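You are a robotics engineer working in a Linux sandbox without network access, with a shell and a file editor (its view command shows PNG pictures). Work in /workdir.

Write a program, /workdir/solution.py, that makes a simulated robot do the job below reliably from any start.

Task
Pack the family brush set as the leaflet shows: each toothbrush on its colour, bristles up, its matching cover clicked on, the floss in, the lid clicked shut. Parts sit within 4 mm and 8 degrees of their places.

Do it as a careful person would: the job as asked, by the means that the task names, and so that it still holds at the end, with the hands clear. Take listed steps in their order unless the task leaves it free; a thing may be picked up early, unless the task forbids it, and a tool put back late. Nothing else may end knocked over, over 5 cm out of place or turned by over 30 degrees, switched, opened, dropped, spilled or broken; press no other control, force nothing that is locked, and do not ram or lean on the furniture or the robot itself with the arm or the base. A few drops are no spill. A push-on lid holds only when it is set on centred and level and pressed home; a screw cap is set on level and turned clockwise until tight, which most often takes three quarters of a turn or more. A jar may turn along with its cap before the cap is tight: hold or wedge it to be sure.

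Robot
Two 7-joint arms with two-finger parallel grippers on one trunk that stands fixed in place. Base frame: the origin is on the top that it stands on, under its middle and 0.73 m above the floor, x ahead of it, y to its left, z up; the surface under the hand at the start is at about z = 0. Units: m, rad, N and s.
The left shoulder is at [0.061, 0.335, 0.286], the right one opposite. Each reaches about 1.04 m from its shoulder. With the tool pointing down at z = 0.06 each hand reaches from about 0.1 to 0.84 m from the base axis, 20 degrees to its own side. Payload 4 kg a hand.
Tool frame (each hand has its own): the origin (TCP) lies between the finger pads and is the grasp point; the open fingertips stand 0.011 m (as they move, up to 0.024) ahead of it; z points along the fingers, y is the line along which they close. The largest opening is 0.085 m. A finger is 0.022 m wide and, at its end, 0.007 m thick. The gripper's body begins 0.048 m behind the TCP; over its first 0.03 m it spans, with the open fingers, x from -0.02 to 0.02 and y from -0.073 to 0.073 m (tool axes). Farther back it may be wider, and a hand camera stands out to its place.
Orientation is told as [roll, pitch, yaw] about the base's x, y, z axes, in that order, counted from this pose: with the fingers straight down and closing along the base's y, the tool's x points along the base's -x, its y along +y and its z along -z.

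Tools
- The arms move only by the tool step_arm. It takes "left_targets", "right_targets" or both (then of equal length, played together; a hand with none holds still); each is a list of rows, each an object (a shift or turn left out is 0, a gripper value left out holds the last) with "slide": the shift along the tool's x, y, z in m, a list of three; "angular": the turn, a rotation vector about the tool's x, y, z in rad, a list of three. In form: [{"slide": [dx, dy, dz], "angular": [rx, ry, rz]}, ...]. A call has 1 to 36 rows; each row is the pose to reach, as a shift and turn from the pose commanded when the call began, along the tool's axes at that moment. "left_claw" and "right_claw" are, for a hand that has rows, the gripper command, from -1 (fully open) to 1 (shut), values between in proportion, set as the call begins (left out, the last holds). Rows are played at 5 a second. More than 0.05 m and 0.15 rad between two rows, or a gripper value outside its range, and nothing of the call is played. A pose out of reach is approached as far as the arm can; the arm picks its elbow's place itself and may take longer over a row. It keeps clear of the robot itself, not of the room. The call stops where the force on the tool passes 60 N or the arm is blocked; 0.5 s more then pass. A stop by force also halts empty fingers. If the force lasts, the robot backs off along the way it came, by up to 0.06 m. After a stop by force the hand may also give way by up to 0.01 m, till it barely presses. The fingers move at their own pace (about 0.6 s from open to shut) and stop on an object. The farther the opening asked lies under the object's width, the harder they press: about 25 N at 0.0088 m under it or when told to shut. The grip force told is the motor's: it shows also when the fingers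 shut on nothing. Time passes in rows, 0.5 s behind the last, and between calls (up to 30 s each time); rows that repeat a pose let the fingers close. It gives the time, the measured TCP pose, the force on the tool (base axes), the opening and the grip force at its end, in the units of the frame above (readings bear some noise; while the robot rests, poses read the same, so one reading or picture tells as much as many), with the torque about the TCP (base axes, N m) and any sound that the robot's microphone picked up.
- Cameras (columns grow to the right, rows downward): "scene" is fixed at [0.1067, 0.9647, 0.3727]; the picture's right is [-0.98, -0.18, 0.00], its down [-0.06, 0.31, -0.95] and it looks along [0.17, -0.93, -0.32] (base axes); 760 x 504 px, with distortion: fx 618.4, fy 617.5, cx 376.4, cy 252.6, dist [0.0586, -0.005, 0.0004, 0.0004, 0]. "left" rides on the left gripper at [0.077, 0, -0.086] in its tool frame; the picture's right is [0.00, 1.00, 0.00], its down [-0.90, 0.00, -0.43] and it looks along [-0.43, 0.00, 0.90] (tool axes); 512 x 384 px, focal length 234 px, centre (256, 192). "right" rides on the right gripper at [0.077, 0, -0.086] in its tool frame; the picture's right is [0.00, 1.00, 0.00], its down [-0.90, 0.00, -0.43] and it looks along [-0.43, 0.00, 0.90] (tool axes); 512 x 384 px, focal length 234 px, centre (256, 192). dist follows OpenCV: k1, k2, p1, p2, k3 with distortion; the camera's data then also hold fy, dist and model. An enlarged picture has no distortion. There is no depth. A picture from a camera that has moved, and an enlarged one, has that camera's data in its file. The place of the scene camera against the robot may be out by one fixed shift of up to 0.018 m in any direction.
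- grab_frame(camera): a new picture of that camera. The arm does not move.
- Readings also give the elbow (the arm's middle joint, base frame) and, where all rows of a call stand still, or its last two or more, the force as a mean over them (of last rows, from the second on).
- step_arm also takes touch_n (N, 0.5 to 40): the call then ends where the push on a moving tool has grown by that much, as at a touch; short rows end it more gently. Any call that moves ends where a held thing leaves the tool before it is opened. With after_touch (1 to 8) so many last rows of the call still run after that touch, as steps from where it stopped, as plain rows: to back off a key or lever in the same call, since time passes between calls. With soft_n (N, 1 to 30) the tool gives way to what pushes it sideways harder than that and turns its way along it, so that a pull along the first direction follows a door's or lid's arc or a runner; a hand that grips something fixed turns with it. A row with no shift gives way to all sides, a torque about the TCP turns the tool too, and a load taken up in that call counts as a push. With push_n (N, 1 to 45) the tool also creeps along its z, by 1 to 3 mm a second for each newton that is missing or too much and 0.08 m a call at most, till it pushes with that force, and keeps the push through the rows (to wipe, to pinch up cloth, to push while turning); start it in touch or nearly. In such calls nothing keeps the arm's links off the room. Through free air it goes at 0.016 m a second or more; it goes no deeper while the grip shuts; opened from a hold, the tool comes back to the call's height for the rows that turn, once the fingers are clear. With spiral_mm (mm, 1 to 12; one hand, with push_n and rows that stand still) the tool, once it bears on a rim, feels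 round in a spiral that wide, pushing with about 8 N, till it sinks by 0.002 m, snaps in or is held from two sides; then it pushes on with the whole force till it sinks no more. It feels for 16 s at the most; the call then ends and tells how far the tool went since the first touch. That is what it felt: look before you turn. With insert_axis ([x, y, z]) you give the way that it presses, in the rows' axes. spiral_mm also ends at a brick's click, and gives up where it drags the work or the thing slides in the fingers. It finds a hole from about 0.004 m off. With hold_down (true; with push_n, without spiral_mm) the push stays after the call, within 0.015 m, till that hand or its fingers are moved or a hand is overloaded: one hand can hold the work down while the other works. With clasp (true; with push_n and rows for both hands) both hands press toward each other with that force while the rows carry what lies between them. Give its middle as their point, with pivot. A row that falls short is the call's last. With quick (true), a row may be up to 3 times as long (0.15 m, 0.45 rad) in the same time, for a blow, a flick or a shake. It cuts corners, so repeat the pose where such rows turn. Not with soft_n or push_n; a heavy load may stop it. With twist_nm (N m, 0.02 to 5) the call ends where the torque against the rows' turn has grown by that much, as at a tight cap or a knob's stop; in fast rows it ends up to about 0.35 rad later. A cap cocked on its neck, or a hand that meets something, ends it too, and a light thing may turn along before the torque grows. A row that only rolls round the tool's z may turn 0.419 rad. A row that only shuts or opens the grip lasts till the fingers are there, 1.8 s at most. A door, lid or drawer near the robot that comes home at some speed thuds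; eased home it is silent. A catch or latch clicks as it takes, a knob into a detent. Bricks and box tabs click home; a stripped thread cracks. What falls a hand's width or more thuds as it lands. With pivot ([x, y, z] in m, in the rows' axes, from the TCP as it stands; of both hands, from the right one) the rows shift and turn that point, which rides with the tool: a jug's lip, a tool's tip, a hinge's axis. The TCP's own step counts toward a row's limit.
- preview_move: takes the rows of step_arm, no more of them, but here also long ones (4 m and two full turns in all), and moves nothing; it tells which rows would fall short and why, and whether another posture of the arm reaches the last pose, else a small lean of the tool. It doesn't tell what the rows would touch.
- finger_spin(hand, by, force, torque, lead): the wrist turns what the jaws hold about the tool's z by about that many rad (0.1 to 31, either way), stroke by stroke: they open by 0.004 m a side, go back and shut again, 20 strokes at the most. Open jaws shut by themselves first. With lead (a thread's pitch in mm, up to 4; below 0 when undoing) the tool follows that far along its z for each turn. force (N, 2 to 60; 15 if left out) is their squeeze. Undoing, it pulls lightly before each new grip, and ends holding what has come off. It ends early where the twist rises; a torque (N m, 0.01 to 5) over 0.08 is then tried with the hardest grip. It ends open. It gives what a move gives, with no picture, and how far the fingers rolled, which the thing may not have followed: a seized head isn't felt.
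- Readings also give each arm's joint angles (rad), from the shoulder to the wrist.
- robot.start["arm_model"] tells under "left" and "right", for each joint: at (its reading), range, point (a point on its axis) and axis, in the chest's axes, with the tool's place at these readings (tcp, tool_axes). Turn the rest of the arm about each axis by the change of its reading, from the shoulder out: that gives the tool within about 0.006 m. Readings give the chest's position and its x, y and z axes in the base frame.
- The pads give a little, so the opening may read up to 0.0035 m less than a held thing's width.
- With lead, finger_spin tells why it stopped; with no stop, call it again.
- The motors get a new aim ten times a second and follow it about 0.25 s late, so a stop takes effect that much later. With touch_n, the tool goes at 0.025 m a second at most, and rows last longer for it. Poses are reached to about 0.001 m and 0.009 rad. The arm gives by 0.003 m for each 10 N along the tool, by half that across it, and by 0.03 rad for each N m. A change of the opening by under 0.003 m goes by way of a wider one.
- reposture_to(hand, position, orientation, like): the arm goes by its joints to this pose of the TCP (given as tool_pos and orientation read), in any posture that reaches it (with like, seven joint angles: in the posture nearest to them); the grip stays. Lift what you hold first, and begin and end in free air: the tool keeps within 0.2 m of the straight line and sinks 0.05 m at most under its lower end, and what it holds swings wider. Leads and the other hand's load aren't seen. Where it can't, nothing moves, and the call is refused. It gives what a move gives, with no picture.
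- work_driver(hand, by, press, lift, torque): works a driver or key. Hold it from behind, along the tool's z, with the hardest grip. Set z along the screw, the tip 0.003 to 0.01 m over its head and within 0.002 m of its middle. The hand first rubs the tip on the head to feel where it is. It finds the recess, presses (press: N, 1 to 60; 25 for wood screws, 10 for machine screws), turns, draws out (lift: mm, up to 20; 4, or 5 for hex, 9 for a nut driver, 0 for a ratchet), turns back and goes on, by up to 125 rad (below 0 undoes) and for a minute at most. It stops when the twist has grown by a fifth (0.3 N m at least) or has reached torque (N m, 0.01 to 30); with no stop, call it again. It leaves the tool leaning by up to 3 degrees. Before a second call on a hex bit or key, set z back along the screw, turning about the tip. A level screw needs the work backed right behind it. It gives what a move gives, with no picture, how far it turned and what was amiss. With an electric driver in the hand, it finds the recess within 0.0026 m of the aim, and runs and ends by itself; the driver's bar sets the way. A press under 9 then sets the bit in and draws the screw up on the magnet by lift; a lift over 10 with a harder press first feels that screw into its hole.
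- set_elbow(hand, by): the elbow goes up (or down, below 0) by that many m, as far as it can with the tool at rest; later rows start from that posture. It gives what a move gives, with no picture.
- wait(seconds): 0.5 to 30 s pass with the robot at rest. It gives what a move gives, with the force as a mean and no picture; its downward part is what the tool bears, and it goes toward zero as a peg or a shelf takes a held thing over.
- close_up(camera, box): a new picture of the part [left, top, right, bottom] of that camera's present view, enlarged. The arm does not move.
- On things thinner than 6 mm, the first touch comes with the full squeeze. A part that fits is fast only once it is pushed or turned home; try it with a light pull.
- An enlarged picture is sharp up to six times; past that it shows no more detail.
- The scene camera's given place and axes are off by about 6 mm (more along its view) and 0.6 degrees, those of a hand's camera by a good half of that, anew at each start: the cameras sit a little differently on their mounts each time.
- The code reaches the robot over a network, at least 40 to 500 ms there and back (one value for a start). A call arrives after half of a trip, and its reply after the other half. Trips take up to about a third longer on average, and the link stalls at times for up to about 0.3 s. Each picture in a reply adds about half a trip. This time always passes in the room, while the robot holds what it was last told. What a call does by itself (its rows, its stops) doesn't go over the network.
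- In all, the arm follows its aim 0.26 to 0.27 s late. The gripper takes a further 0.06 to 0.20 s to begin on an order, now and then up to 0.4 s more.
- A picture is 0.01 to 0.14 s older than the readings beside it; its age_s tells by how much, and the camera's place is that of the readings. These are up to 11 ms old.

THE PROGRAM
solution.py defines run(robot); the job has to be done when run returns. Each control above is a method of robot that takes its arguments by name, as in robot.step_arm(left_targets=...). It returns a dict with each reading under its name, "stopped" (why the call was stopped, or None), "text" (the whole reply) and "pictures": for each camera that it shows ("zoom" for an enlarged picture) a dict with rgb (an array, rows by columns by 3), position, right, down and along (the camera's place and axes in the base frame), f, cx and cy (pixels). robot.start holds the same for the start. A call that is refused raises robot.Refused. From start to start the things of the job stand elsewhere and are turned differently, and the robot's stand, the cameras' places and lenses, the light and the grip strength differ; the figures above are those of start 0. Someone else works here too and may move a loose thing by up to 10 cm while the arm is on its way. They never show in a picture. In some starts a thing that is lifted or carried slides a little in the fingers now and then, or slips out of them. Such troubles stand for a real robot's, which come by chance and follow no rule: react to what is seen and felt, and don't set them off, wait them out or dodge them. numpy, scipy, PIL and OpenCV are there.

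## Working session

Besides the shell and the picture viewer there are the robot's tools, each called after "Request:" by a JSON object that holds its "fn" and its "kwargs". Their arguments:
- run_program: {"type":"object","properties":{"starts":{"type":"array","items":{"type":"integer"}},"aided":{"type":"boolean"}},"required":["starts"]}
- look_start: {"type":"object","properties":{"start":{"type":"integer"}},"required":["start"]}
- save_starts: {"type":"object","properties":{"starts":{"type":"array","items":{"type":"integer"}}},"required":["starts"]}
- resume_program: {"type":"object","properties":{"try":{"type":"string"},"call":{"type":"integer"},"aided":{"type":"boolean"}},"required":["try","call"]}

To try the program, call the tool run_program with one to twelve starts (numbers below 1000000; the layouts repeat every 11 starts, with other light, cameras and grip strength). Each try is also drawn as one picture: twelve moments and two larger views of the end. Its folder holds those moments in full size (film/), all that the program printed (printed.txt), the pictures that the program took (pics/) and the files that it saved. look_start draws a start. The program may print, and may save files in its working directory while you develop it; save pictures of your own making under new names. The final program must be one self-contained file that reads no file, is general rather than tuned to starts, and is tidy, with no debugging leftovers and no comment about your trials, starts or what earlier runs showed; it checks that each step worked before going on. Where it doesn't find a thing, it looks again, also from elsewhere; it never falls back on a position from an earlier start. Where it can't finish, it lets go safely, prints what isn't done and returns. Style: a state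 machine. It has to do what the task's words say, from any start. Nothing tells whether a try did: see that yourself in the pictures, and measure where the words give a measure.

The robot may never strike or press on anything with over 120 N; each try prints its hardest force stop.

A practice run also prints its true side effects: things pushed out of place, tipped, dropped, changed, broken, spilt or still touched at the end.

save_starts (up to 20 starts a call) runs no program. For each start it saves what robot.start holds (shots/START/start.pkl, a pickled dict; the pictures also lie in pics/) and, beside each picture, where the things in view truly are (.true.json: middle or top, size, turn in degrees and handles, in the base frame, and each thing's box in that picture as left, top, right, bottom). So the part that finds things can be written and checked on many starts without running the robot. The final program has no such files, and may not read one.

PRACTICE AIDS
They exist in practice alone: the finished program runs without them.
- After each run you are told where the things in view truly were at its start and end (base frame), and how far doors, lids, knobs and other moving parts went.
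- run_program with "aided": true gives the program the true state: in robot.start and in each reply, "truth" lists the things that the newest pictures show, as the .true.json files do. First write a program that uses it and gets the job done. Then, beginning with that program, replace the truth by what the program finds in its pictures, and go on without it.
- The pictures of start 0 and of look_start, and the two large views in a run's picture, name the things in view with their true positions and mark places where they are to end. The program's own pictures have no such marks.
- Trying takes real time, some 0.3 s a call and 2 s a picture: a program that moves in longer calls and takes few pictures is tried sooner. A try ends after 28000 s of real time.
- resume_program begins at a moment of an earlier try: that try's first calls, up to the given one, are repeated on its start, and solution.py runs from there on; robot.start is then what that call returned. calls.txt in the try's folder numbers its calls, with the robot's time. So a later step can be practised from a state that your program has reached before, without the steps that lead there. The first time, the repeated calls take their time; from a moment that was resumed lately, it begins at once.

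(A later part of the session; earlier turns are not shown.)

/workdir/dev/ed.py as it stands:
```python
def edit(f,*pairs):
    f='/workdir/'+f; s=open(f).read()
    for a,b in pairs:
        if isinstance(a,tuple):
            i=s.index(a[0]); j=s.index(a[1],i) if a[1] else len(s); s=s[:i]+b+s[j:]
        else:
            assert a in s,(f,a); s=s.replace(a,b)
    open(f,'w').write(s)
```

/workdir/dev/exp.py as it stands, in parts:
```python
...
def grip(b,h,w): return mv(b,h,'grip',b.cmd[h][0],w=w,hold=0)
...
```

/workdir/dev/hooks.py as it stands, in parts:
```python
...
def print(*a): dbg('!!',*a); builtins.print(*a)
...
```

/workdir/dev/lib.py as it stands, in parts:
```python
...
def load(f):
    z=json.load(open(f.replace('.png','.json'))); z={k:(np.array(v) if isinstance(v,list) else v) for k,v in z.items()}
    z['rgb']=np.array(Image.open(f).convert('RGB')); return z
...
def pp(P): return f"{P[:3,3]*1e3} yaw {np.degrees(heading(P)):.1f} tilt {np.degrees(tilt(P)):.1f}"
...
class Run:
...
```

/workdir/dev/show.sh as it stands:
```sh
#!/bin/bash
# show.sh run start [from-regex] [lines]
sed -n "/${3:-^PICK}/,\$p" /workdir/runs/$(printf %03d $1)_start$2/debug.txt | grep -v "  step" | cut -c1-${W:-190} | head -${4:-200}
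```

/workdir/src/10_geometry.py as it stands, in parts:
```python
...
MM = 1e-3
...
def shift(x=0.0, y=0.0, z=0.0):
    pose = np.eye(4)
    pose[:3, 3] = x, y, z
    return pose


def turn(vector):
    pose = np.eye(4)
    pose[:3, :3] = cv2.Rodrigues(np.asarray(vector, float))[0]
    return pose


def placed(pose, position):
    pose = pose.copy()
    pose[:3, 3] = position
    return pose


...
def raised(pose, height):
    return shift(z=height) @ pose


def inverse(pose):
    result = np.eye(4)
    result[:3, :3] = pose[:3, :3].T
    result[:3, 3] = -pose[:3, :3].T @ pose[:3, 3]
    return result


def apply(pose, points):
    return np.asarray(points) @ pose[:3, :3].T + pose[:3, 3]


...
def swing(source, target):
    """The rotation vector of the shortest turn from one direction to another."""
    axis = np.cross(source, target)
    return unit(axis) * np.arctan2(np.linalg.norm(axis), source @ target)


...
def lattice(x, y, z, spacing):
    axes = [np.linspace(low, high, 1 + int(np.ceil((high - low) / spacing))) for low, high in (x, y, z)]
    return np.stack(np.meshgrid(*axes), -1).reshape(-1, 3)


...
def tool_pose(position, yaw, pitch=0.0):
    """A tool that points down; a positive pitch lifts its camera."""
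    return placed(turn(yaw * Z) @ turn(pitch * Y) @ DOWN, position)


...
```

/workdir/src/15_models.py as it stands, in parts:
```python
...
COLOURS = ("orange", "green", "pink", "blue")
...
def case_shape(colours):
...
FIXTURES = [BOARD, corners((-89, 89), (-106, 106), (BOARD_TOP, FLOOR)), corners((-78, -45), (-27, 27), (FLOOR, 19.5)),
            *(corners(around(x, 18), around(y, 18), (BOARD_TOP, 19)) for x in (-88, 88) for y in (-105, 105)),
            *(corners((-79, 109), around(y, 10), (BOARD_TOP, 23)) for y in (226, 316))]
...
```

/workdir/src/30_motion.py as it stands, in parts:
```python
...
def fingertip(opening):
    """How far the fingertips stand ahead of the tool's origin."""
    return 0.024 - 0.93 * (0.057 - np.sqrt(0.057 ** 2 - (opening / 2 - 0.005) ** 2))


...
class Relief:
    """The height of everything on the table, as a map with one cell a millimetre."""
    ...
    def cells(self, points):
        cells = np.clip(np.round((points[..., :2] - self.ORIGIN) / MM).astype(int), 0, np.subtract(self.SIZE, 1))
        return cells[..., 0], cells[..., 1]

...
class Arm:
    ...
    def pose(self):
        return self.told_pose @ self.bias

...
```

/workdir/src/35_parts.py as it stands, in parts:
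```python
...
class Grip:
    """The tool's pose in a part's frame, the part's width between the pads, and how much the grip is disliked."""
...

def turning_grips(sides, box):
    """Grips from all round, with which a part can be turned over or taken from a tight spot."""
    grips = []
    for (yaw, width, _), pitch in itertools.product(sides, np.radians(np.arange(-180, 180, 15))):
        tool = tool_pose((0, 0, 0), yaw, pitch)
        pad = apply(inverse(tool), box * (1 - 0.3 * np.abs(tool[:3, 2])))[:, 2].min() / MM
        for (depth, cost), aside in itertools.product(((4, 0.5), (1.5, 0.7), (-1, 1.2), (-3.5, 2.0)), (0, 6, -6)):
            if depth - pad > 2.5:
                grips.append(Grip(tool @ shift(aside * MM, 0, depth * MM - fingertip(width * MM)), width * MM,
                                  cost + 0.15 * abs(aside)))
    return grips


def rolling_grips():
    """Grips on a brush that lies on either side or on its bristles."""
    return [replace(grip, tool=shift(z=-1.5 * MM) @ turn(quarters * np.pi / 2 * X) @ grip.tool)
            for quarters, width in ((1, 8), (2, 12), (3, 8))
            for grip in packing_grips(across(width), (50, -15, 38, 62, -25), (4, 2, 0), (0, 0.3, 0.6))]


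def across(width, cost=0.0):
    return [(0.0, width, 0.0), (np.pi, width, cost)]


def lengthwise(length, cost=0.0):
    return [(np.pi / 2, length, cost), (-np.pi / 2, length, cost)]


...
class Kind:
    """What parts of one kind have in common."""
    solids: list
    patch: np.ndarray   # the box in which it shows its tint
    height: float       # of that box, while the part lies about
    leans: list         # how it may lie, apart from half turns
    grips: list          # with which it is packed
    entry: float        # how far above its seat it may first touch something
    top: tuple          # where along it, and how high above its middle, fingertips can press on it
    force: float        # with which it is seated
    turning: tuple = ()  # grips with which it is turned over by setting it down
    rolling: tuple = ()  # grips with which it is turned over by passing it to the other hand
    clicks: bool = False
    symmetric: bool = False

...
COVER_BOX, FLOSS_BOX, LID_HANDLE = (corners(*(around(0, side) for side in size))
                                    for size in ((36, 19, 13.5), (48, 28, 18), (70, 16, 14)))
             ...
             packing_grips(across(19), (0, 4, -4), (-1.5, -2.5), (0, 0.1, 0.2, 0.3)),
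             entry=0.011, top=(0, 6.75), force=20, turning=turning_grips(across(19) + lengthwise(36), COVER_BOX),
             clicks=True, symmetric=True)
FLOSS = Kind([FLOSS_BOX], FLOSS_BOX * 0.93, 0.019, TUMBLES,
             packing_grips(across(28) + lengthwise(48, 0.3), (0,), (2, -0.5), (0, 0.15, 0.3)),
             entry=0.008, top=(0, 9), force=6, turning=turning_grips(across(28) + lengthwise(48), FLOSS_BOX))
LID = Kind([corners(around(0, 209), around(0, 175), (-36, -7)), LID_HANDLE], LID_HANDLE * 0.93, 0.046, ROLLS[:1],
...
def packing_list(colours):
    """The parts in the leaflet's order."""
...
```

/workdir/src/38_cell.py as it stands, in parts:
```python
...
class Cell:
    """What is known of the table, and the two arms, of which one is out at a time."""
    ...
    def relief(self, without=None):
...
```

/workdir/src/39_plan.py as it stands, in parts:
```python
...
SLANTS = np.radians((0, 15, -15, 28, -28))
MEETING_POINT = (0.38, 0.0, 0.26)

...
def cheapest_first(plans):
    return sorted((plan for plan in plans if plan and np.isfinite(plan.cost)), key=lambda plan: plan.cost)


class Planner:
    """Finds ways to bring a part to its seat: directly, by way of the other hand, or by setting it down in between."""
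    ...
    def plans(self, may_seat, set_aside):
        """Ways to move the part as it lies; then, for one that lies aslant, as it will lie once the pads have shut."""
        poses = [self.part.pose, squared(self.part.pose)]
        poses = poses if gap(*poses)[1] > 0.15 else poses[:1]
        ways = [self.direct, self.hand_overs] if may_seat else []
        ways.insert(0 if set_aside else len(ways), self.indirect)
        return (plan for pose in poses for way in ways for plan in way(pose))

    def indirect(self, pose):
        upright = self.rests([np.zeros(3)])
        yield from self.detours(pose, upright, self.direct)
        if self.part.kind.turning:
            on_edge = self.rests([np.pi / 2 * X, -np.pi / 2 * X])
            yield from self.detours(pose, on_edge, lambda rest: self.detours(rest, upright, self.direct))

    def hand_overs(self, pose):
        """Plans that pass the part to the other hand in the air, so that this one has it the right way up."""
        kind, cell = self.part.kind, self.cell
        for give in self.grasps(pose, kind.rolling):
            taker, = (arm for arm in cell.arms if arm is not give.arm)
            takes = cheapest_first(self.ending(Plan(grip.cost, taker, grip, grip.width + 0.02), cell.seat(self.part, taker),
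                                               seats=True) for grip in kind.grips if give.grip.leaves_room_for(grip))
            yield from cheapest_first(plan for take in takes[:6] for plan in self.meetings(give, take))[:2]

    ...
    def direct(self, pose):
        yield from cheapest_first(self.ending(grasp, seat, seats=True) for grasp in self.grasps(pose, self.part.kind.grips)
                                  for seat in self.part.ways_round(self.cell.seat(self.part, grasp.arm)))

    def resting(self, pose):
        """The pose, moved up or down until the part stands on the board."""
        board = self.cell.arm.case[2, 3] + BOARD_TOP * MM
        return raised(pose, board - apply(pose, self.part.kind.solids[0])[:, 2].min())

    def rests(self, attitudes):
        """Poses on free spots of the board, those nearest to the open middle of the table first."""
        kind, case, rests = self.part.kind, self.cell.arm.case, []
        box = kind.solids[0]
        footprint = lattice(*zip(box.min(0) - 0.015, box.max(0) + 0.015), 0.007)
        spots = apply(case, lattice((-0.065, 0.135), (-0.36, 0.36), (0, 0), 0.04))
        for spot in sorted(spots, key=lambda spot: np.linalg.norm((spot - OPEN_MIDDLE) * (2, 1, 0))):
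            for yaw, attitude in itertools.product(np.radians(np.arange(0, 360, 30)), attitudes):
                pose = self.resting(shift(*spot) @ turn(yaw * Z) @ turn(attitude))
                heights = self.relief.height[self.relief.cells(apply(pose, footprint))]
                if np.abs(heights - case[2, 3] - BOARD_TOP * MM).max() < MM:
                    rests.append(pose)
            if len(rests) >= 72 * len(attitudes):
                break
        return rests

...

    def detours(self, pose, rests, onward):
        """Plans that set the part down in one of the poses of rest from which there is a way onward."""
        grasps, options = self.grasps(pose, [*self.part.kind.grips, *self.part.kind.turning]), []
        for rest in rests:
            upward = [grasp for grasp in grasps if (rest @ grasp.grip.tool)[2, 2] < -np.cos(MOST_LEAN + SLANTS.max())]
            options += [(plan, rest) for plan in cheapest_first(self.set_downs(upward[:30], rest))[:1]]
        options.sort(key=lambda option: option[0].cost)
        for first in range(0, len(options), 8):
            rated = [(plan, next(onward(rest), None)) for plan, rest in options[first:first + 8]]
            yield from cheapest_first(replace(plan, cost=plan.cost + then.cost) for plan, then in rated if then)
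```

View /tmp/m.png

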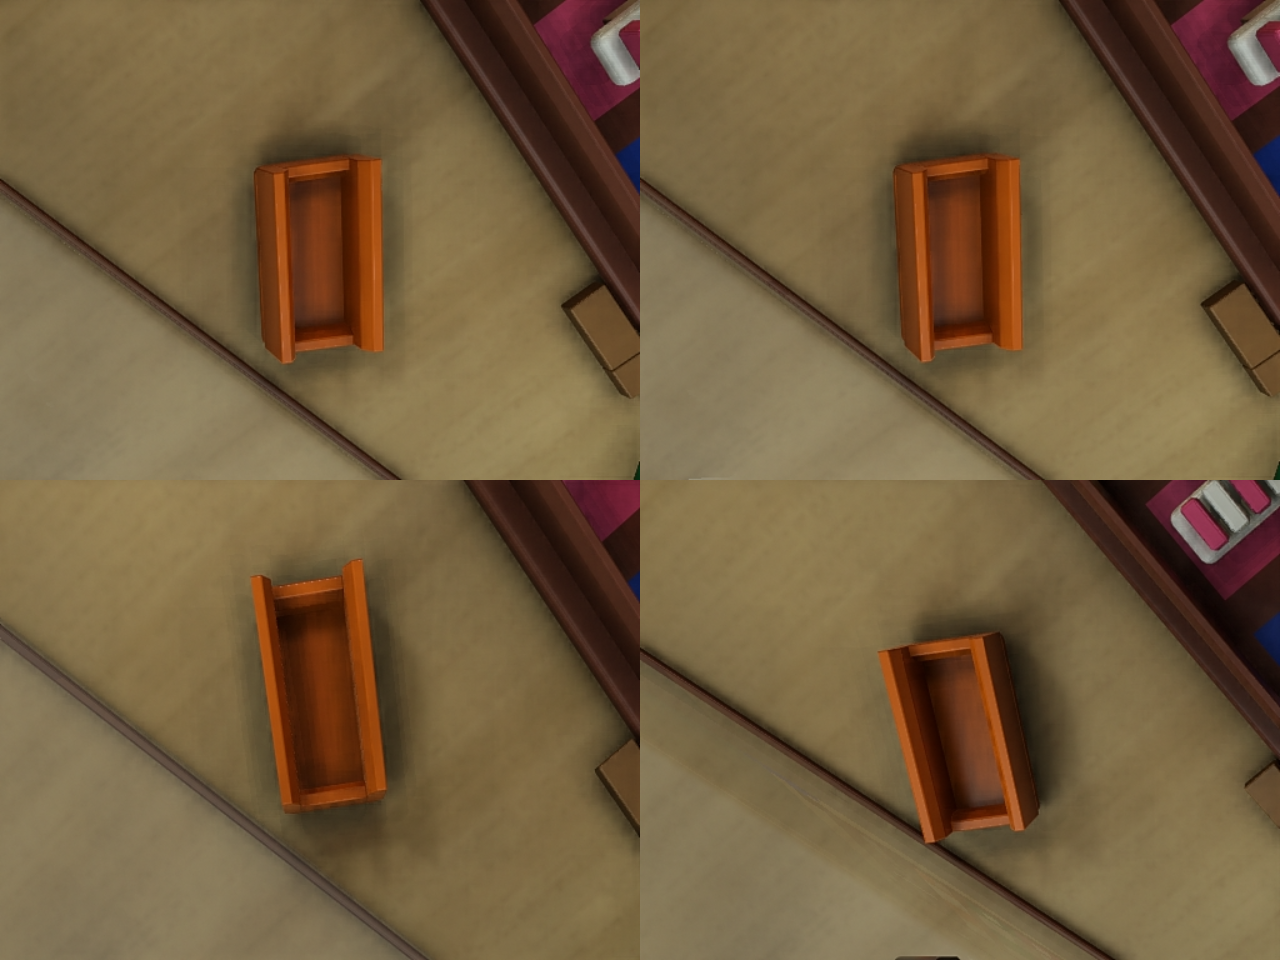

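```bash
cd /workdir; ls /tmp/*.py dev; ls shots | head -30; cat > /tmp/e.py <<'E'
from ed import edit
edit('src/39_plan.py',
(('''    def indirect(self, pose):''','''    def hand_overs(self, pose):'''),'''    def indirect(self, pose):
        """Plans that set the part down upright, or else on its edge or its back, from where it is turned on in stages."""
        onward = self.direct
        for rolls in STAGES if self.part.kind.turning else STAGES[:1]:
            onward = functools.partial(self.detours, rests=self.rests([roll * X for roll in rolls]), onward=onward)
            yield from onward(pose)

'''),
('''MEETING_POINT =''','''STAGES = ([0.0], [np.pi / 2, -np.pi / 2], [np.pi])
MEETING_POINT ='''))
E
./py /tmp/e.py; sed -n 28,48p src/39_plan.py
```

```text
/tmp/a.py
/tmp/b.py
/tmp/b1.py
/tmp/b2.py
/tmp/c.py
/tmp/e.py
/tmp/e1.py
/tmp/e2.py
/tmp/e3.py
/tmp/e4.py
/tmp/e5.py
/tmp/e6.py
/tmp/e7.py
/tmp/e8.py
/tmp/f.py
/tmp/h1.py
/tmp/l1.py
/tmp/l2.py
/tmp/l3.py
/tmp/l4.py
/tmp/l5.py
/tmp/l6.py
/tmp/mm.py
/tmp/plan.py
/tmp/run1.py
/tmp/s.py
/tmp/shp.py
/tmp/t1.py
/tmp/t2.py
/tmp/t5.py
/tmp/v.py
/tmp/x1.py
/tmp/x2.py

dev:
base.py
ed.py
exp.py
exp2.py
geo.py
hooks.py
inject_drop.py
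inject_lid.py
kin.py
lib.py
mont.py
only.py
show.sh
0
1
10
2
3
4
5
6
7
8
9
    """Finds ways to bring a part to its seat: directly, by way of the other hand, or by setting it down in between."""

    def __init__(self, cell, part):
        self.cell, self.part, self.relief = cell, part, cell.relief(part)

    def plans(self, may_seat, set_aside):
        """Ways to move the part as it lies; then, for one that lies aslant, as it will lie once the pads have shut."""
        poses = [self.part.pose, squared(self.part.pose)]
        poses = poses if gap(*poses)[1] > 0.15 else poses[:1]
        ways = [self.direct, self.hand_overs] if may_seat else []
        ways.insert(0 if set_aside else len(ways), self.indirect)
        return (plan for pose in poses for way in ways for plan in way(pose))

    def indirect(self, pose):
        """Plans that set the part down upright, or else on its edge or its back, from where it is turned on in stages."""
        onward = self.direct
        for rolls in STAGES if self.part.kind.turning else STAGES[:1]:
            onward = functools.partial(self.detours, rests=self.rests([roll * X for roll in rolls]), onward=onward)
            yield from onward(pose)

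    def hand_overs(self, pose):
```

```bash
cd /workdir; cat /tmp/plan.py; cat shots/0/pics/000_scene.true.json | head -c 1500; ls shots/0/pics
```

```text
from lib import *
import pickle
class FakeRobot:
    def __init__(s,st): s.start=pickle.load(open(f'/workdir/shots/{st}/start.pkl','rb'))
def build(n,st):
    r=Run(n,st); cell=Cell(FakeRobot(st)); cell.case_shape=case_shape(COLOURS); cell.parts=packing_list(COLOURS)
    for a in cell.arms: a.case=r.d['cases'][a.name]
    cell.arm=cell.arms[0]; cell.leaflet=find_leaflet([r.pic(k) for k in range(4)],cell.arm.case); return r,cell
if __name__=='__main__':
  for st in (0,1,3,7):
    r,cell=build(15,st); P={p.name:p for p in cell.parts}
    for e in r.log: P[e['name']].pose=best_fit([r.pic(k) for k in e['pics']],P[e['name']].shape,e['guesses'],P[e['name']].kind.spread).pose
    if st==7: P['green brush'].pose=shift(.165,.379,.026)@turn(np.pi/2*Z)
    for part in cell.parts:
        for hop in range(4):
            t=time.time(); plan=next(Planner(cell,part).plans(),None)
            if plan is None: print(st,part.name,'NONE'); break
            g=plan.grip.tool; lean=lambda T: round(float(np.degrees(np.arccos(np.clip(-T[2,2],-1,1)))))
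            if not plan.seats or plan.cost>1.5: print(st,part.name,plan.arm.name,f'cost {plan.cost:.1f}',g[:3,3]*1e3,'x',np.round(g[:3,0],1).tolist(),f'w {plan.grip.width*1e3:.0f} open {plan.opening*1e3:.0f} lean',lean(part.pose@g),lean(plan.target@g),'SEAT' if plan.seats else 'aside '+pp(plan.target),f'{time.time()-t:.1f}s')
            cell.arm=plan.arm
            if plan.seats: break
            T=plan.target; up=np.argmax(abs(T[2,:3])); v=T[:3,up]*np.sign(T[2,up]); part.pose=Planner(cell,part).resting(placed(turn(swing(v,Z))@T,T[:3,3]))
        part.pose=cell.arm.case@part.seat
{"time_s": 0.0, "things": [{"name": "blue toothbrush", "centre": [0.265, 0.429, 0.026], "size": [0.181, 0.012, 0.011], "yaw": -90.0, "tilt": 0, "foot_top_z": [0.02, 0.031], "box": [283, 350, 340, 452]}, {"name": "pink toothbrush", "centre": [0.365, 0.429, 0.026], "size": [0.181, 0.012, 0.011], "yaw": -90.0, "tilt": 0, "foot_top_z": [0.02, 0.031], "box": [178, 343, 259, 441]}, {"name": "green toothbrush", "centre": [0.215, 0.429, 0.026], "size": [0.181, 0.012, 0.011], "yaw": -90.0, "tilt": 0, "foot_top_z": [0.02, 0.031], "box": [337, 354, 383, 458]}, {"name": "orange toothbrush", "centre": [0.315, 0.429, 0.026], "size": [0.181, 0.012, 0.011], "yaw": -90.0, "tilt": 0, "foot_top_z": [0.02, 0.031], "box": [230, 347, 299, 447]}, {"name": "floss dispenser", "centre": [0.433, 0.367, 0.019], "size": [0.048, 0.028, 0.018], "yaw": -70.0, "tilt": 0, "foot_top_z": [0.01, 0.028], "box": [176, 343, 206, 375]}, {"name": "blue head cover", "centre": [0.149, 0.122, 0.01], "size": [0.036, 0.019, 0.013], "yaw": 140.0, "tilt": 90, "foot_top_z": [0.0, 0.019], "box": [437, 292, 461, 313]}, {"name": "pink head cover", "centre": [0.456, 0.17, 0.015], "size": [0.036, 0.019, 0.013], "yaw": 127.0, "tilt": 27, "foot_top_z":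 [0.0, 0.029], "box": [229, 289, 250, 305]}, {"name": "green head cover", "centre": [0.417, 0.235, 0.017], "size": [0.036, 0.019, 0.013], "yaw": 87.0, "tilt": 0, "foot_top_z": [0.01, 0.024], "box": [235, 305, 259, 326]}, {"name": "orange head cover", "centre": [0.164, 0.023, 0.015], "000_left.json
000_left.png
000_left.true.json
000_right.json
000_right.png
000_right.true.json
000_scene.json
000_scene.png
000_scene.true.json
```

```bash
cd /workdir; nproc; cat > /tmp/mc.py <<'E'
from lib import *
import multiprocessing as mp
cv2.setNumThreads(1)
class FakeRobot:
    def __init__(s,st): s.start=pickle.load(open(f'/workdir/shots/{st%11}/start.pkl','rb'))
def build(n,st):
    r=Run(n,st); cell=Cell(FakeRobot(st)); cell.case_shape=case_shape(COLOURS); cell.parts=packing_list(COLOURS)
    for a in cell.arms: a.case=r.d['cases'][a.name]
    cell.arm=cell.arms[0]; cell.leaflet=cv2.resize(r.d['leaflet'],Relief.SIZE[::-1])
    P={p.name:p for p in cell.parts}
    for e in r.log:
        if e['what']=='examine' and e['share']>.7 and e['name'] in P and P[e['name']].pose is None: P[e['name']].pose=e['pose']
    return cell
def chain(cell,part):
    out=[]
    for hop in range(6):
        plan=next(Planner(cell,part).plans(True,False),None)
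        if plan is None: return out+['NONE']
        out.append(f'{plan.cost:.1f}')
        if plan.seats or plan.onward: return out
        T=plan.target; up=np.argmax(abs(T[2,:3])); v=T[:3,up]*np.sign(T[2,up]); part.pose=Planner(cell,part).resting(placed(turn(swing(v,Z))@T,T[:3,3]))
    return out+['NONE']
def job(a):
    st,seed=a; rng=np.random.default_rng(seed); cell=build(28,st); k=int(rng.integers(4,9)); part=cell.parts[k]
    for p in cell.parts[:k]: p.pose=cell.arm.case@p.seat; p.packed=True
    rel=cell.relief(part); box=part.kind.solids[0]; foot=lattice(*zip(box.min(0)-.001,box.max(0)+.001),.003)
    for i in range(500):
        s=rng.random(); spot=s*part.pose[:3,3]+(1-s)*(cell.arm.case@part.seat)[:3,3]+rng.normal(size=3)*.035
        roll=rng.choice([0,90,180,270]); pose=shift(*spot[:2])@turn(rng.uniform(0,6.28)*Z)@turn(np.radians(roll)*X)
        h=rel.height[rel.cells(apply(pose,foot))]
        if np.ptp(h)<.001 and h.max()<.015: break
    else: return
    part.pose=raised(pose,h.max()-apply(pose,box)[:,2].min()); where=pp(inverse(cell.arm.case)@part.pose); t=time.time()
    c=chain(cell,part)
    return st,seed,part.name,where,c,round(time.time()-t,1)
if __name__=='__main__':
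    jobs=[(st,100*st+i) for st in (23,26,27,28,29,30) for i in range(int(sys.argv[1]))]
    res=[r for r in mp.Pool().map(job,jobs,1) if r]
    for r in res:
        if 'NONE' in r[4] or r[5]>15: print(*r)
    print(len(res),sum('NONE' in r[4] for r in res),np.bincount([len(r[4]) for r in res]))
E
time OMP_NUM_THREADS=1 timeout 550 ./py /tmp/mc.py 15
```

```text
2
real	9m10.011s
user	0m0.372s
sys	0m0.044s
```

```bash
cd /workdir; pkill -f mc.py; cat py; cat > /tmp/mc2.py <<'E'
exec(open('/tmp/mc.py').read().split("if __name__")[0])
for i in range(int(sys.argv[1]),int(sys.argv[2])):
    for st in (23,26,27,28,29,30):
        r=job((st,100*st+i))
        if r: print(*r,flush=True)
E
OMP_NUM_THREADS=1 timeout 150 ./py /tmp/mc2.py 0 5
```

```text
#!/bin/bash
PYTHONPATH=/workdir/dev:/workdir:$PYTHONPATH exec python3 "$@"
23 2300 pink cover [122.43 -26.47  16.95] yaw -43.1 tilt 180.0 ['5.0', '2.5', '0.0'] 13.1
26 2600 pink cover [118.41 -12.72  16.95] yaw 26.0 tilt 180.0 ['5.6', '5.1', '2.5', '0.0'] 111.6
27 2700 orange cover [144.24  88.57  19.7 ] yaw -46.1 tilt 90.0 ['2.5', '0.0'] 1.4
28 2800 green cover [ 105.62 -143.88   16.95] yaw -36.0 tilt 180.0 ['5.1', '2.5', '0.0'] 12.8
```

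```bash
cd /workdir; cat > /tmp/e.py <<'E'
from ed import edit
edit('src/39_plan.py',
('''        self.cell, self.part, self.relief = cell, part, cell.relief(part)
''','''        self.cell, self.part, self.relief = cell, part, cell.relief(part)
        self.rests, self.way_on = map(functools.lru_cache(maxsize=None), (self.find_rests, self.find_way_on))
'''),
(('''        onward = self.direct
''','''    def hand_overs(self, pose):'''),'''        for stage in range(len(STAGES) if self.part.kind.turning else 1):
            yield from self.detours(pose, stage)

'''),
('''    def rests(self, attitudes):
''','''    def find_rests(self, stage):
'''),
('''            for yaw, attitude in itertools.product(np.radians(np.arange(0, 360, 30)), attitudes):
                pose = self.resting(shift(*spot) @ turn(yaw * Z) @ turn(attitude))
''','''            for yaw, roll in itertools.product(np.radians(np.arange(0, 360, 30)), STAGES[stage]):
                pose = self.resting(shift(*spot) @ turn(yaw * Z) @ turn(roll * X))
'''),
('''72 * len(attitudes):''','''72 * len(STAGES[stage]):'''),
('''    def detours(self, pose, rests, onward):
        """Plans that set the part down in one of the poses of rest from which there is a way onward."""
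''','''    def find_way_on(self, stage, number):
        rest = self.rests(stage)[number]
        return next(self.detours(rest, stage - 1) if stage else self.direct(rest), None)

    def detours(self, pose, stage):
        """Plans that set the part down in one of the stage's poses of rest from which there is a way on."""
'''),
('''        for rest in rests:
            upward''','''        for number, rest in enumerate(self.rests(stage)):
            upward'''),
('''[(plan, rest) for plan in cheapest_first(self.set_downs''','''[(plan, number) for plan in cheapest_first(self.set_downs'''),
('''[(plan, next(onward(rest), None)) for plan, rest in options''','''[(plan, self.way_on(stage, number)) for plan, number in options'''))
E
./py /tmp/e.py; OMP_NUM_THREADS=1 timeout 570 ./py /tmp/mc2.py 0 20 > /tmp/o1.txt & OMP_NUM_THREADS=1 timeout 570 ./py /tmp/mc2.py 20 40 > /tmp/o2.txt; wait; cat /tmp/o1.txt /tmp/o2.txt | grep -c . ; cat /tmp/o1.txt /tmp/o2.txt | awk '/NONE/ || $NF>20'
```

```text
209
26 2600 pink cover [118.41 -12.72  16.95] yaw 26.0 tilt 180.0 ['5.6', '5.1', '2.5', '0.0'] 28.1
29 2900 pink cover [  94.2  -165.56   16.95] yaw 160.0 tilt 180.0 ['5.6', '5.1', '2.5', '0.0'] 32.4
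26 2601 orange cover [196.34   9.36   6.25] yaw 176.6 tilt 180.0 ['5.9', '5.1', '2.5', '0.0'] 33.2
28 2801 pink cover [-128.94   78.27    6.02] yaw 167.5 tilt 180.0 ['5.6', '5.1', '2.5', '0.0'] 34.7
28 2804 pink cover [-58.29  76.15  20.25] yaw 111.2 tilt 180.0 ['8.6', '5.1', '2.5', '0.0'] 31.8
27 2705 pink cover [-60.91  84.46  23.  ] yaw -166.3 tilt 90.0 ['NONE'] 0.3
26 2606 orange cover [-62.46 -45.37  23.  ] yaw -152.1 tilt 90.0 ['NONE'] 0.3
27 2706 pink cover [-65.31 188.43  16.95] yaw 170.7 tilt 180.0 ['5.9', '5.1', '2.5', '0.0'] 30.4
23 2307 blue cover [ 100.89 -165.93   16.95] yaw 98.1 tilt 180.0 ['5.6', '5.1', '2.5', '0.0'] 39.5
28 2809 pink cover [-52.8  70.3  23. ] yaw 49.9 tilt 90.0 ['NONE'] 0.2
26 2611 orange cover [   9.19 -130.46   16.95] yaw 124.2 tilt 180.0 ['6.3', '5.1', '2.5', '0.0'] 34.1
28 2813 orange cover [-55.58 -72.07  20.25] yaw -168.2 tilt 180.0 ['6.3', '5.1', '2.5', '0.0'] 35.2
27 2721 pink cover [-37.97 286.11  19.7 ] yaw 90.6 tilt 90.0 ['NONE'] 0.3
29 2923 blue cover [119.85  31.86  16.95] yaw -177.5 tilt 180.0 ['5.6', '5.1', '2.5', '0.0'] 31.7
30 3024 orange cover [ 151.68 -163.67   19.7 ] yaw -140.2 tilt 90.0 ['NONE'] 0.2
28 2828 orange cover [-133.66  -41.2     6.02] yaw 164.9 tilt 180.0 ['5.6', '5.1', '2.5', '0.0'] 33.4
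27 2729 green cover [ 68.68 128.03  19.7 ] yaw -88.4 tilt 90.0 ['NONE'] 0.3
27 2730 orange cover [112.56  28.73  19.7 ] yaw -163.7 tilt 90.0 ['NONE'] 0.3
26 2631 blue cover [   0.4  -150.81   16.95] yaw -33.4 tilt 180.0 ['6.0', '5.1', '2.5', '0.0'] 30.0
29 2932 blue cover [112.42   6.39  19.7 ] yaw -152.1 tilt 90.0 ['NONE'] 0.2
30 3032 pink cover [105.22 134.19  16.95] yaw -98.0 tilt 180.0 ['5.6', '5.1', '2.5', '0.0'] 33.2
26 2635 orange cover [114.26 -69.41  16.95] yaw 169.5 tilt 180.0 ['5.8', '5.1', '2.5', '0.0'] 36.4
```

```bash
cd /workdir; cat > /tmp/e.py <<'E'
from ed import edit
edit('src/35_parts.py',
(('''def turning_grips(sides, box):''','''def rolling_grips():'''),'''def turning_grips(box):
    """Grips from all round, with which a part can be turned over or taken from a tight spot."""
    grips = []
    for side, pitch in itertools.product((0 * Z, Z, Z / 2, -Z / 2, X / 2, -X / 2), np.radians(np.arange(-180, 180, 15))):
        tool = turn(np.pi * side) @ tool_pose((0, 0, 0), 0, pitch)
        width, pad = np.ptp(box @ tool[:3, 1]), apply(inverse(tool), box * (1 - 0.3 * np.abs(tool[:3, 2])))[:, 2].min()
        for (depth, cost), aside in itertools.product(((4, 0.5), (1.5, 0.7), (-1, 1.2), (-3.5, 2.0)), (0, 6, -6)):
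            if depth - pad / MM > 2.5:
                grips.append(Grip(tool @ shift(aside * MM, 0, depth * MM - fingertip(width)), width,
                                  cost + 0.15 * abs(aside)))
    return grips


'''),
('''turning=turning_grips(across(19) + lengthwise(36), COVER_BOX),
             clicks=True, symmetric=True)''','''turning=turning_grips(COVER_BOX), clicks=True, symmetric=True)'''),
('''turning_grips(across(28) + lengthwise(48), FLOSS_BOX)''','''turning_grips(FLOSS_BOX)'''),
('''    grips: list          # with''','''    grips: list         # with'''))
E
./py /tmp/e.py; cat > /tmp/mc3.py <<'E'
exec(open('/tmp/mc.py').read().split("if __name__")[0])
for s in sys.argv[1:]: print(*job((int(s)//100,int(s))),flush=True)
E
./py /tmp/mc3.py 2705 2606 2809 2721 3024 2729 2730 2932
```

```text
27 2705 pink cover [-60.91  84.46  23.  ] yaw -166.3 tilt 90.0 ['NONE'] 0.4
26 2606 orange cover [-62.46 -45.37  23.  ] yaw -152.1 tilt 90.0 ['3.2', '2.5', '0.0'] 10.2
28 2809 pink cover [-52.8  70.3  23. ] yaw 49.9 tilt 90.0 ['6.0', '2.5', '0.0'] 7.9
27 2721 pink cover [-37.97 286.11  19.7 ] yaw 90.6 tilt 90.0 ['3.4', '2.5', '0.0'] 9.6
30 3024 orange cover [ 151.68 -163.67   19.7 ] yaw -140.2 tilt 90.0 ['3.0', '2.5', '0.0'] 9.8
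27 2729 green cover [ 68.68 128.03  19.7 ] yaw -88.4 tilt 90.0 ['3.0', '2.5', '0.0'] 10.2
27 2730 orange cover [112.56  28.73  19.7 ] yaw -163.7 tilt 90.0 ['3.0', '2.5', '0.0'] 10.1
29 2932 blue cover [112.42   6.39  19.7 ] yaw -152.1 tilt 90.0 ['3.1', '2.5', '0.0'] 10.0
```

```bash
cd /workdir; cat > /tmp/mc4.py <<'E'
exec(open('/tmp/mc.py').read().split("if __name__")[0])
def job2(st,seed):
    rng=np.random.default_rng(seed); cell=build(28,st); k=int(rng.integers(4,9)); part=cell.parts[k]
    for p in cell.parts[:k]: p.pose=cell.arm.case@p.seat; p.packed=True
    case=cell.arm.case
    solids=[apply(case,s) for s in FIXTURES+[p.points for p in cell.case_shape]]+[apply(p.pose,pc.points) for p in cell.parts[:k] for pc in p.shape]
    rel=Relief(solids,0); box=part.kind.solids[0]; pts=lattice(*zip(box.min(0),box.max(0)),.002)
    def height(P): 
        q=apply(P,pts); return P[2,3]+(rel.height[rel.cells(q)]-q[:,2]).max()
    P=case@shift(rng.uniform(-.085,.085),rng.uniform(-.1,.06),0)@placed(turn(Rotation.random(random_state=seed).as_rotvec()),(0,0,0))
    h=height(P)
    for i in range(1500):
        s=np.r_[rng.normal(size=2)*.0007,0]; Q=placed(turn(rng.normal(size=3)*.05)@P,P[:3,3]+s); g=height(Q)
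        if g<h-1e-5: P,h=Q,g
    part.pose=placed(P,(*P[:2,3],h)); D=inverse(case)@part.pose; where=pp(D)+f' xz {D[2,0]:.2f} yz {D[2,1]:.2f}'; t=time.time()
    plan=next(Planner(cell,part).plans(True,False),None)
    print(st,seed,part.name,where,'NONE' if plan is None else f'{plan.cost:.1f} w {plan.grip.width*1e3:.0f} seats {plan.seats}',round(time.time()-t,1),flush=True)
for i in range(int(sys.argv[1]),int(sys.argv[2])): job2((23,26,27,28,29,30)[i%6],i)
E
OMP_NUM_THREADS=1 timeout 500 ./py /tmp/mc4.py 0 40 > /tmp/o1.txt & OMP_NUM_THREADS=1 timeout 500 ./py /tmp/mc4.py 40 80 > /tmp/o2.txt; wait; cat /tmp/o1.txt /tmp/o2.txt | grep -c . ; cat /tmp/o1.txt /tmp/o2.txt | grep NONE;  head -30 /tmp/o1.txt
```

```text
80
29 22 blue cover [-59.15 -85.68  23.03] yaw -170.8 tilt 89.9 xz -0.00 yz -1.00 NONE 0.3
30 23 orange cover [ 17.76 -80.65  23.01] yaw -90.3 tilt 90.0 xz 0.00 yz 1.00 NONE 0.3
28 27 orange cover [-53.67 -83.25  20.32] yaw -19.2 tilt 179.7 xz -0.00 yz 0.00 NONE 0.3
30 35 orange cover [-11.11  39.45  23.02] yaw 88.9 tilt 89.9 xz -0.00 yz 1.00 NONE 0.3
26 43 pink cover [-61.2 -87.   20.3] yaw -171.6 tilt 179.9 xz -0.00 yz -0.00 NONE 0.3
27 44 blue cover [-43.15 -38.82  26.44] yaw -79.7 tilt 90.1 xz -0.20 yz 0.98 NONE 0.4
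26 49 orange cover [ 19.06 -51.35  23.01] yaw 88.2 tilt 89.9 xz 0.00 yz -1.00 NONE 0.5
23 60 orange cover [-59.3  -85.51  23.02] yaw -169.8 tilt 89.9 xz -0.00 yz -1.00 NONE 0.4
30 65 orange cover [ 17.58 -47.4   23.05] yaw 92.9 tilt 89.6 xz -0.00 yz 1.00 NONE 0.3
27 74 orange cover [-12.5   17.07  23.04] yaw -86.3 tilt 89.7 xz 0.00 yz 1.00 NONE 0.4
23 0 floss [-52.88 -98.01  45.38] yaw 19.9 tilt 89.6 xz 0.15 yz 0.99 2.7 w 48 seats False 0.9
26 1 pink cover [ 69.52 -75.53  38.99] yaw -0.3 tilt 89.8 xz -0.57 yz -0.82 3.2 w 14 seats False 8.7
27 2 floss [-57.22  39.47  26.46] yaw -89.9 tilt 9.8 xz 0.17 yz 0.00 0.9 w 48 seats True 0.0
28 3 floss [-58.8   42.34  27.55] yaw 1.8 tilt 89.8 xz 0.00 yz -1.00 2.9 w 18 seats False 8.4
29 4 blue cover [-1.12 46.94 34.87] yaw -161.5 tilt 0.1 xz 0.00 yz 0.00 0.3 w 19 seats True 0.1
30 5 blue cover [ 50.07 -11.46  36.46] yaw 177.8 tilt 12.5 xz -0.00 yz 0.22 0.0 w 19 seats True 0.1
23 6 pink cover [-15.27 -42.61  34.2 ] yaw -57.2 tilt 67.8 xz -0.37 yz 0.85 4.2 w 14 seats False 9.8
26 7 floss [69.35 19.66 37.11] yaw -46.1 tilt 179.8 xz -0.00 yz 0.00 4.4 w 48 seats False 7.7
27 8 blue cover [ 82.75 -48.72  37.51] yaw 147.9 tilt 90.2 xz -0.00 yz -1.00 2.6 w 36 seats False 1.4
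28 9 pink cover [-54.97  -9.04  26.27] yaw 175.6 tilt 0.1 xz 0.00 yz 0.00 0.0 w 19 seats True 0.1
29 10 blue cover [-54.16  45.39  23.01] yaw 143.1 tilt 90.0 xz 0.00 yz -1.00 4.4 w 14 seats False 9.0
30 11 orange cover [-4.06 -3.48 37.35] yaw 17.3 tilt 90.3 xz -0.00 yz -1.00 2.9 w 36 seats False 1.3
23 12 blue cover [ 76.67 -67.68  31.04] yaw -89.2 tilt 32.5 xz 0.01 yz 0.54 1.9 w 36 seats False 2.8
26 13 floss [51.47 32.98 34.73] yaw -89.7 tilt 147.9 xz 0.00 yz -0.53 4.1 w 48 seats False 7.8
27 14 orange cover [-20.06  17.94  33.81] yaw 0.9 tilt 148.9 xz -0.52 yz -0.02 6.0 w 19 seats False 21.0
28 15 floss [ 57.86 -47.95  41.99] yaw -10.2 tilt 96.3 xz 0.24 yz 0.96 4.2 w 48 seats False 0.7
29 16 pink cover [-12.68 -84.9   40.66] yaw -159.5 tilt 179.7 xz 0.00 yz 0.00 5.1 w 36 seats False 8.1
30 17 blue cover [-53.69 -13.37  37.52] yaw -0.5 tilt 89.9 xz 1.00 yz 0.00 2.4 w 19 seats False 1.6
23 18 floss [ 34.15 -43.77  37.  ] yaw 177.7 tilt 179.3 xz 0.00 yz 0.01 5.0 w 48 seats False 9.0
26 19 pink cover [ 80.81 -60.    37.25] yaw 164.8 tilt 84.2 xz -0.44 yz 0.89 3.3 w 14 seats False 9.3
27 20 floss [ -9.8  -85.49  42.87] yaw -23.0 tilt 0.0 xz 0.00 yz -0.00 0.6 w 48 seats True 0.0
28 21 green cover [18.77 14.64 30.  ] yaw -89.7 tilt 37.0 xz -0.01 yz 0.60 2.3 w 36 seats False 2.3
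29 22 blue cover [-59.15 -85.68  23.03] yaw -170.8 tilt 89.9 xz -0.00 yz -1.00 NONE 0.3
30 23 orange cover [ 17.76 -80.65  23.01] yaw -90.3 tilt 90.0 xz 0.00 yz 1.00 NONE 0.3
23 24 green cover [-19.5    1.16  36.99] yaw 0.5 tilt 90.0 xz -0.51 yz -0.86 3.1 w 14 seats False 8.9
26 25 pink cover [-62.53 -62.4   23.05] yaw 122.8 tilt 90.0 xz 0.00 yz -1.00 5.1 w 14 seats False 8.2
27 26 floss [-58.2  -89.93  40.06] yaw 179.3 tilt 172.5 xz -0.13 yz -0.01 4.4 w 48 seats False 6.7
28 27 orange cover [-53.67 -83.25  20.32] yaw -19.2 tilt 179.7 xz -0.00 yz 0.00 NONE 0.3
29 28 blue cover [65.44 28.43 34.86] yaw 176.8 tilt 179.9 xz 0.00 yz -0.00 5.4 w 36 seats False 7.1
30 29 floss [-1.83 -8.27 39.29] yaw -91.6 tilt 5.9 xz 0.10 yz 0.01 0.6 w 48 seats True 0.0
```

```bash
cd /workdir; W=230 dev/show.sh 28 28 'PICK floss' 70
```

```text
PICK floss call 604 t 654
   plan left cost 0.9 grip [ 0.   0.  21.5] z [0.0, 0.0, -1.0] x [-0.0, -1.0, 0.0] w 48 open 58 SEAT (2 calls)
   pick floss pics [110] [ 0.2 -0.2 -0. ] rot [ 0.  -0.  -0.3] share 0.85/195 TRUE [416. 274.  19.] yaw 133.0 tilt 0 bias [ 0.7 -0.   0. ]
!! Could not take it (floss): the fingers closed to 0.5 mm
RECOVER floss call 613 t 665
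SEARCH floss call 615 t 668
   examine floss pics [111, 112, 113] [416.3 324.5   7.2] yaw 126.6 tilt 88.8 share 0.67/127 TRUE [417. 328.  19.] yaw 132.0 tilt 0
   unwind left [1.131, 0.166, 0.82, 2.126, 0.065, 0.927, -1.754] [-1.093, 0.227, 0.019, 1.557, 0.002, 1.356, -0.002] 9
   examine floss pics [116, 117, 118] [417.7 328.4  18.7] yaw 131.7 tilt 0.0 share 0.90/625 TRUE [417. 328.  19.] yaw 132.0 tilt 0
PICK floss call 646 t 696
   plan left cost 0.6 grip [ 0.   0.  21.5] z [0.0, 0.0, -1.0] x [-0.0, -1.0, 0.0] w 48 open 64 SEAT (2 calls)
   pick floss pics [119] [0.3 0.1 0. ] rot [ 0.  -0.  -0.2] share 0.77/195 TRUE [417. 328.  19.] yaw 132.0 tilt 0 bias [ 0.6 -0.3 -0.2]
SEAT floss call 656 t 707
   INJECTED DROP at row 18 of 32 [302.  124.5  51.7] yaw 5.8 tilt 0.2
!! Could not put it in its place and press it home (floss): the held thing left the tool (injected)
RECOVER floss call 660 t 714
VERIFY floss call 662 t 717
SEARCH floss call 673 t 725
   examine floss pics [123, 124, 125] [298.1 120.7  18.7] yaw 0.8 tilt 0.0 share 0.96/528 TRUE [297. 120.  19.] yaw 1.0 tilt 0
PICK floss call 683 t 731
   plan left cost 0.6 grip [ 0.   0.  21.5] z [0.0, 0.0, -1.0] x [-0.0, -1.0, 0.0] w 48 open 64 SEAT (2 calls)
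   pick floss pics [126] [ 0.2 -0.2  0. ] rot [-0. -0.  0.] share 0.97/196 TRUE [297. 120.  19.] yaw 1.0 tilt 0 bias [-0.6 -1.  -0.2]
SEAT floss call 693 t 741
   in hand: chosen [ 0. -0.  0.] rot [-0. -0.  0.] ['0.95', '0.94', '0.95', '0.97'] slid [ 0.  -0.4  0.5] rot [-0.7 -0.   0. ] pic 127 est [214.8 -29.   52.8] yaw -89.8 tilt 0.3 TRUE [214. -30.  53.] yaw -90.0 tilt 0
VERIFY floss call 707 t 758
   verify floss pics [128, 129, 130] seat[-1.2 -2.3 -0.9] rot [-11.8   0.4  -0.4] share 0.90/345 TRUE [213. -29.  23.] yaw -90.0 tilt 0
SEARCH floss call 717 t 763
   examine floss pics [131, 132, 133] seat[-1.2 -0.4 -0.2] rot [-0.   0.  -0.4] share 0.88/399 TRUE [213. -29.  23.] yaw -90.0 tilt 0
PICK lid call 727 t 769
   plan right cost 0.5 grip [ 0.   0.  18.9] z [0.0, 0.0, -1.0] x [-1.0, 0.0, 0.0] w 16 open 32 SEAT (5 calls)
   pick lid pics [134] [-1.6  0.6 -0. ] rot [-0.  0.  0.] share 1.00/131 TRUE [ 337. -358.   32.] yaw 66.0 tilt 0 bias [0.1 0.4 0.5]
SEAT lid call 740 t 789
!! Could not put it in its place and press it home (lid): stopped in row 12 (right hand): the held thing left the tool; the commanded pose is now the measured one
RECOVER lid call 742 t 792
SEARCH lid call 744 t 794
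   examine lid pics [135, 136, 137] [ 326.2 -293.6   45.3] yaw 98.0 tilt 0.0 share 0.66/332 TRUE [ 328. -307.   32.] yaw 98.0 tilt 0
   examine lid pics [140, 141, 142] [ 328.1 -306.4   45.9] yaw 97.9 tilt 0.0 share 1.00/432 TRUE [ 328. -307.   32.] yaw 98.0 tilt 0
VERIFY lid call 771 t 810
PICK lid call 781 t 816
   plan right cost 0.4 grip [ 0.   0.  18.9] z [0.0, 0.0, -1.0] x [-1.0, 0.0, 0.0] w 16 open 32 SEAT (2 calls)
   pick lid pics [146] [ 0.  0. -0.] rot [ 0.  0. -0.] share 1.00/131 TRUE [ 328. -307.   32.] yaw 98.0 tilt 0 bias [-0.6  0.1  0.4]
SEAT lid call 791 t 826
   INJECTED DROP at row 14 of 26 [ 298.7 -157.2   77. ] yaw -168.9 tilt 0.2
!! Could not put it in its place and press it home (lid): the held thing left the tool (injected)
RECOVER lid call 795 t 832
SEARCH lid call 797 t 835
   examine lid pics [147, 148, 149] [ 299.9 -158.2   53.8] yaw 12.3 tilt 0.0 share 0.97/371 TRUE [ 300. -157.   41.] yaw -168.0 tilt 6
PICK lid call 807 t 842
   plan right cost 0.4 grip [ 2.4 -0.  19.9] z [-0.1, 0.0, -1.0] x [1.0, -0.0, -0.1] w 16 open 32 to [ 330.2 -270.1   46.3] yaw 0.0 tilt 0.0 (2 calls)
   pick lid pics [150] [-0.6 -0.1  0. ] rot [0.  0.  0.2] share 1.00/127 TRUE [ 300. -157.   41.] yaw -168.0 tilt 6 bias [-0.4 -0.1  0.2]
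SET_ASIDE lid call 817 t 853
SEARCH lid call 822 t 860
   examine lid pics [151, 152, 153] [ 330.6 -269.5   45.1] yaw -0.3 tilt 0.0 share 1.00/426 TRUE [ 331. -270.   32.] yaw 180.0 tilt 0
VERIFY lid call 832 t 867
PICK lid call 842 t 873
   plan right cost 0.2 grip [ 2.4 -0.  19.9] z [-0.1, 0.0, -1.0] x [1.0, -0.0, -0.1] w 16 open 32 SEAT (2 calls)
   pick lid pics [157] [-0.3 -0.   0. ] rot [-0.  0. -0.] share 1.00/127 TRUE [ 331. -270.   32.] yaw 180.0 tilt 0 bias [-0.4  0.1  0.1]
SEAT lid call 852 t 884
   in hand: chosen [-0.2  0.1  0.1] rot [0. 0. 0.] ['0.85', '0.84', '0.85', '0.89'] slid [0.8 0.1 1.7] rot [ 0.  -1.5  0. ] pic 158 est [275.5 -28.7  79.8] yaw -90.0 tilt 0.1 TRUE [275. -29.  66.] yaw 90.0 tilt 0
SEARCH lid call 868 t 904
   examine lid pics [159, 160, 161] seat[ 0.9 -0.5  0.1] rot [0.  0.  0.2] share 0.93/286 TRUE [275. -31.  36.] yaw 90.0 tilt 0
FINISH lid call 878 t 909
!! The set is packed and the lid has clicked shut.
calls 882 pics 162 clock 915.4 real 1278
```

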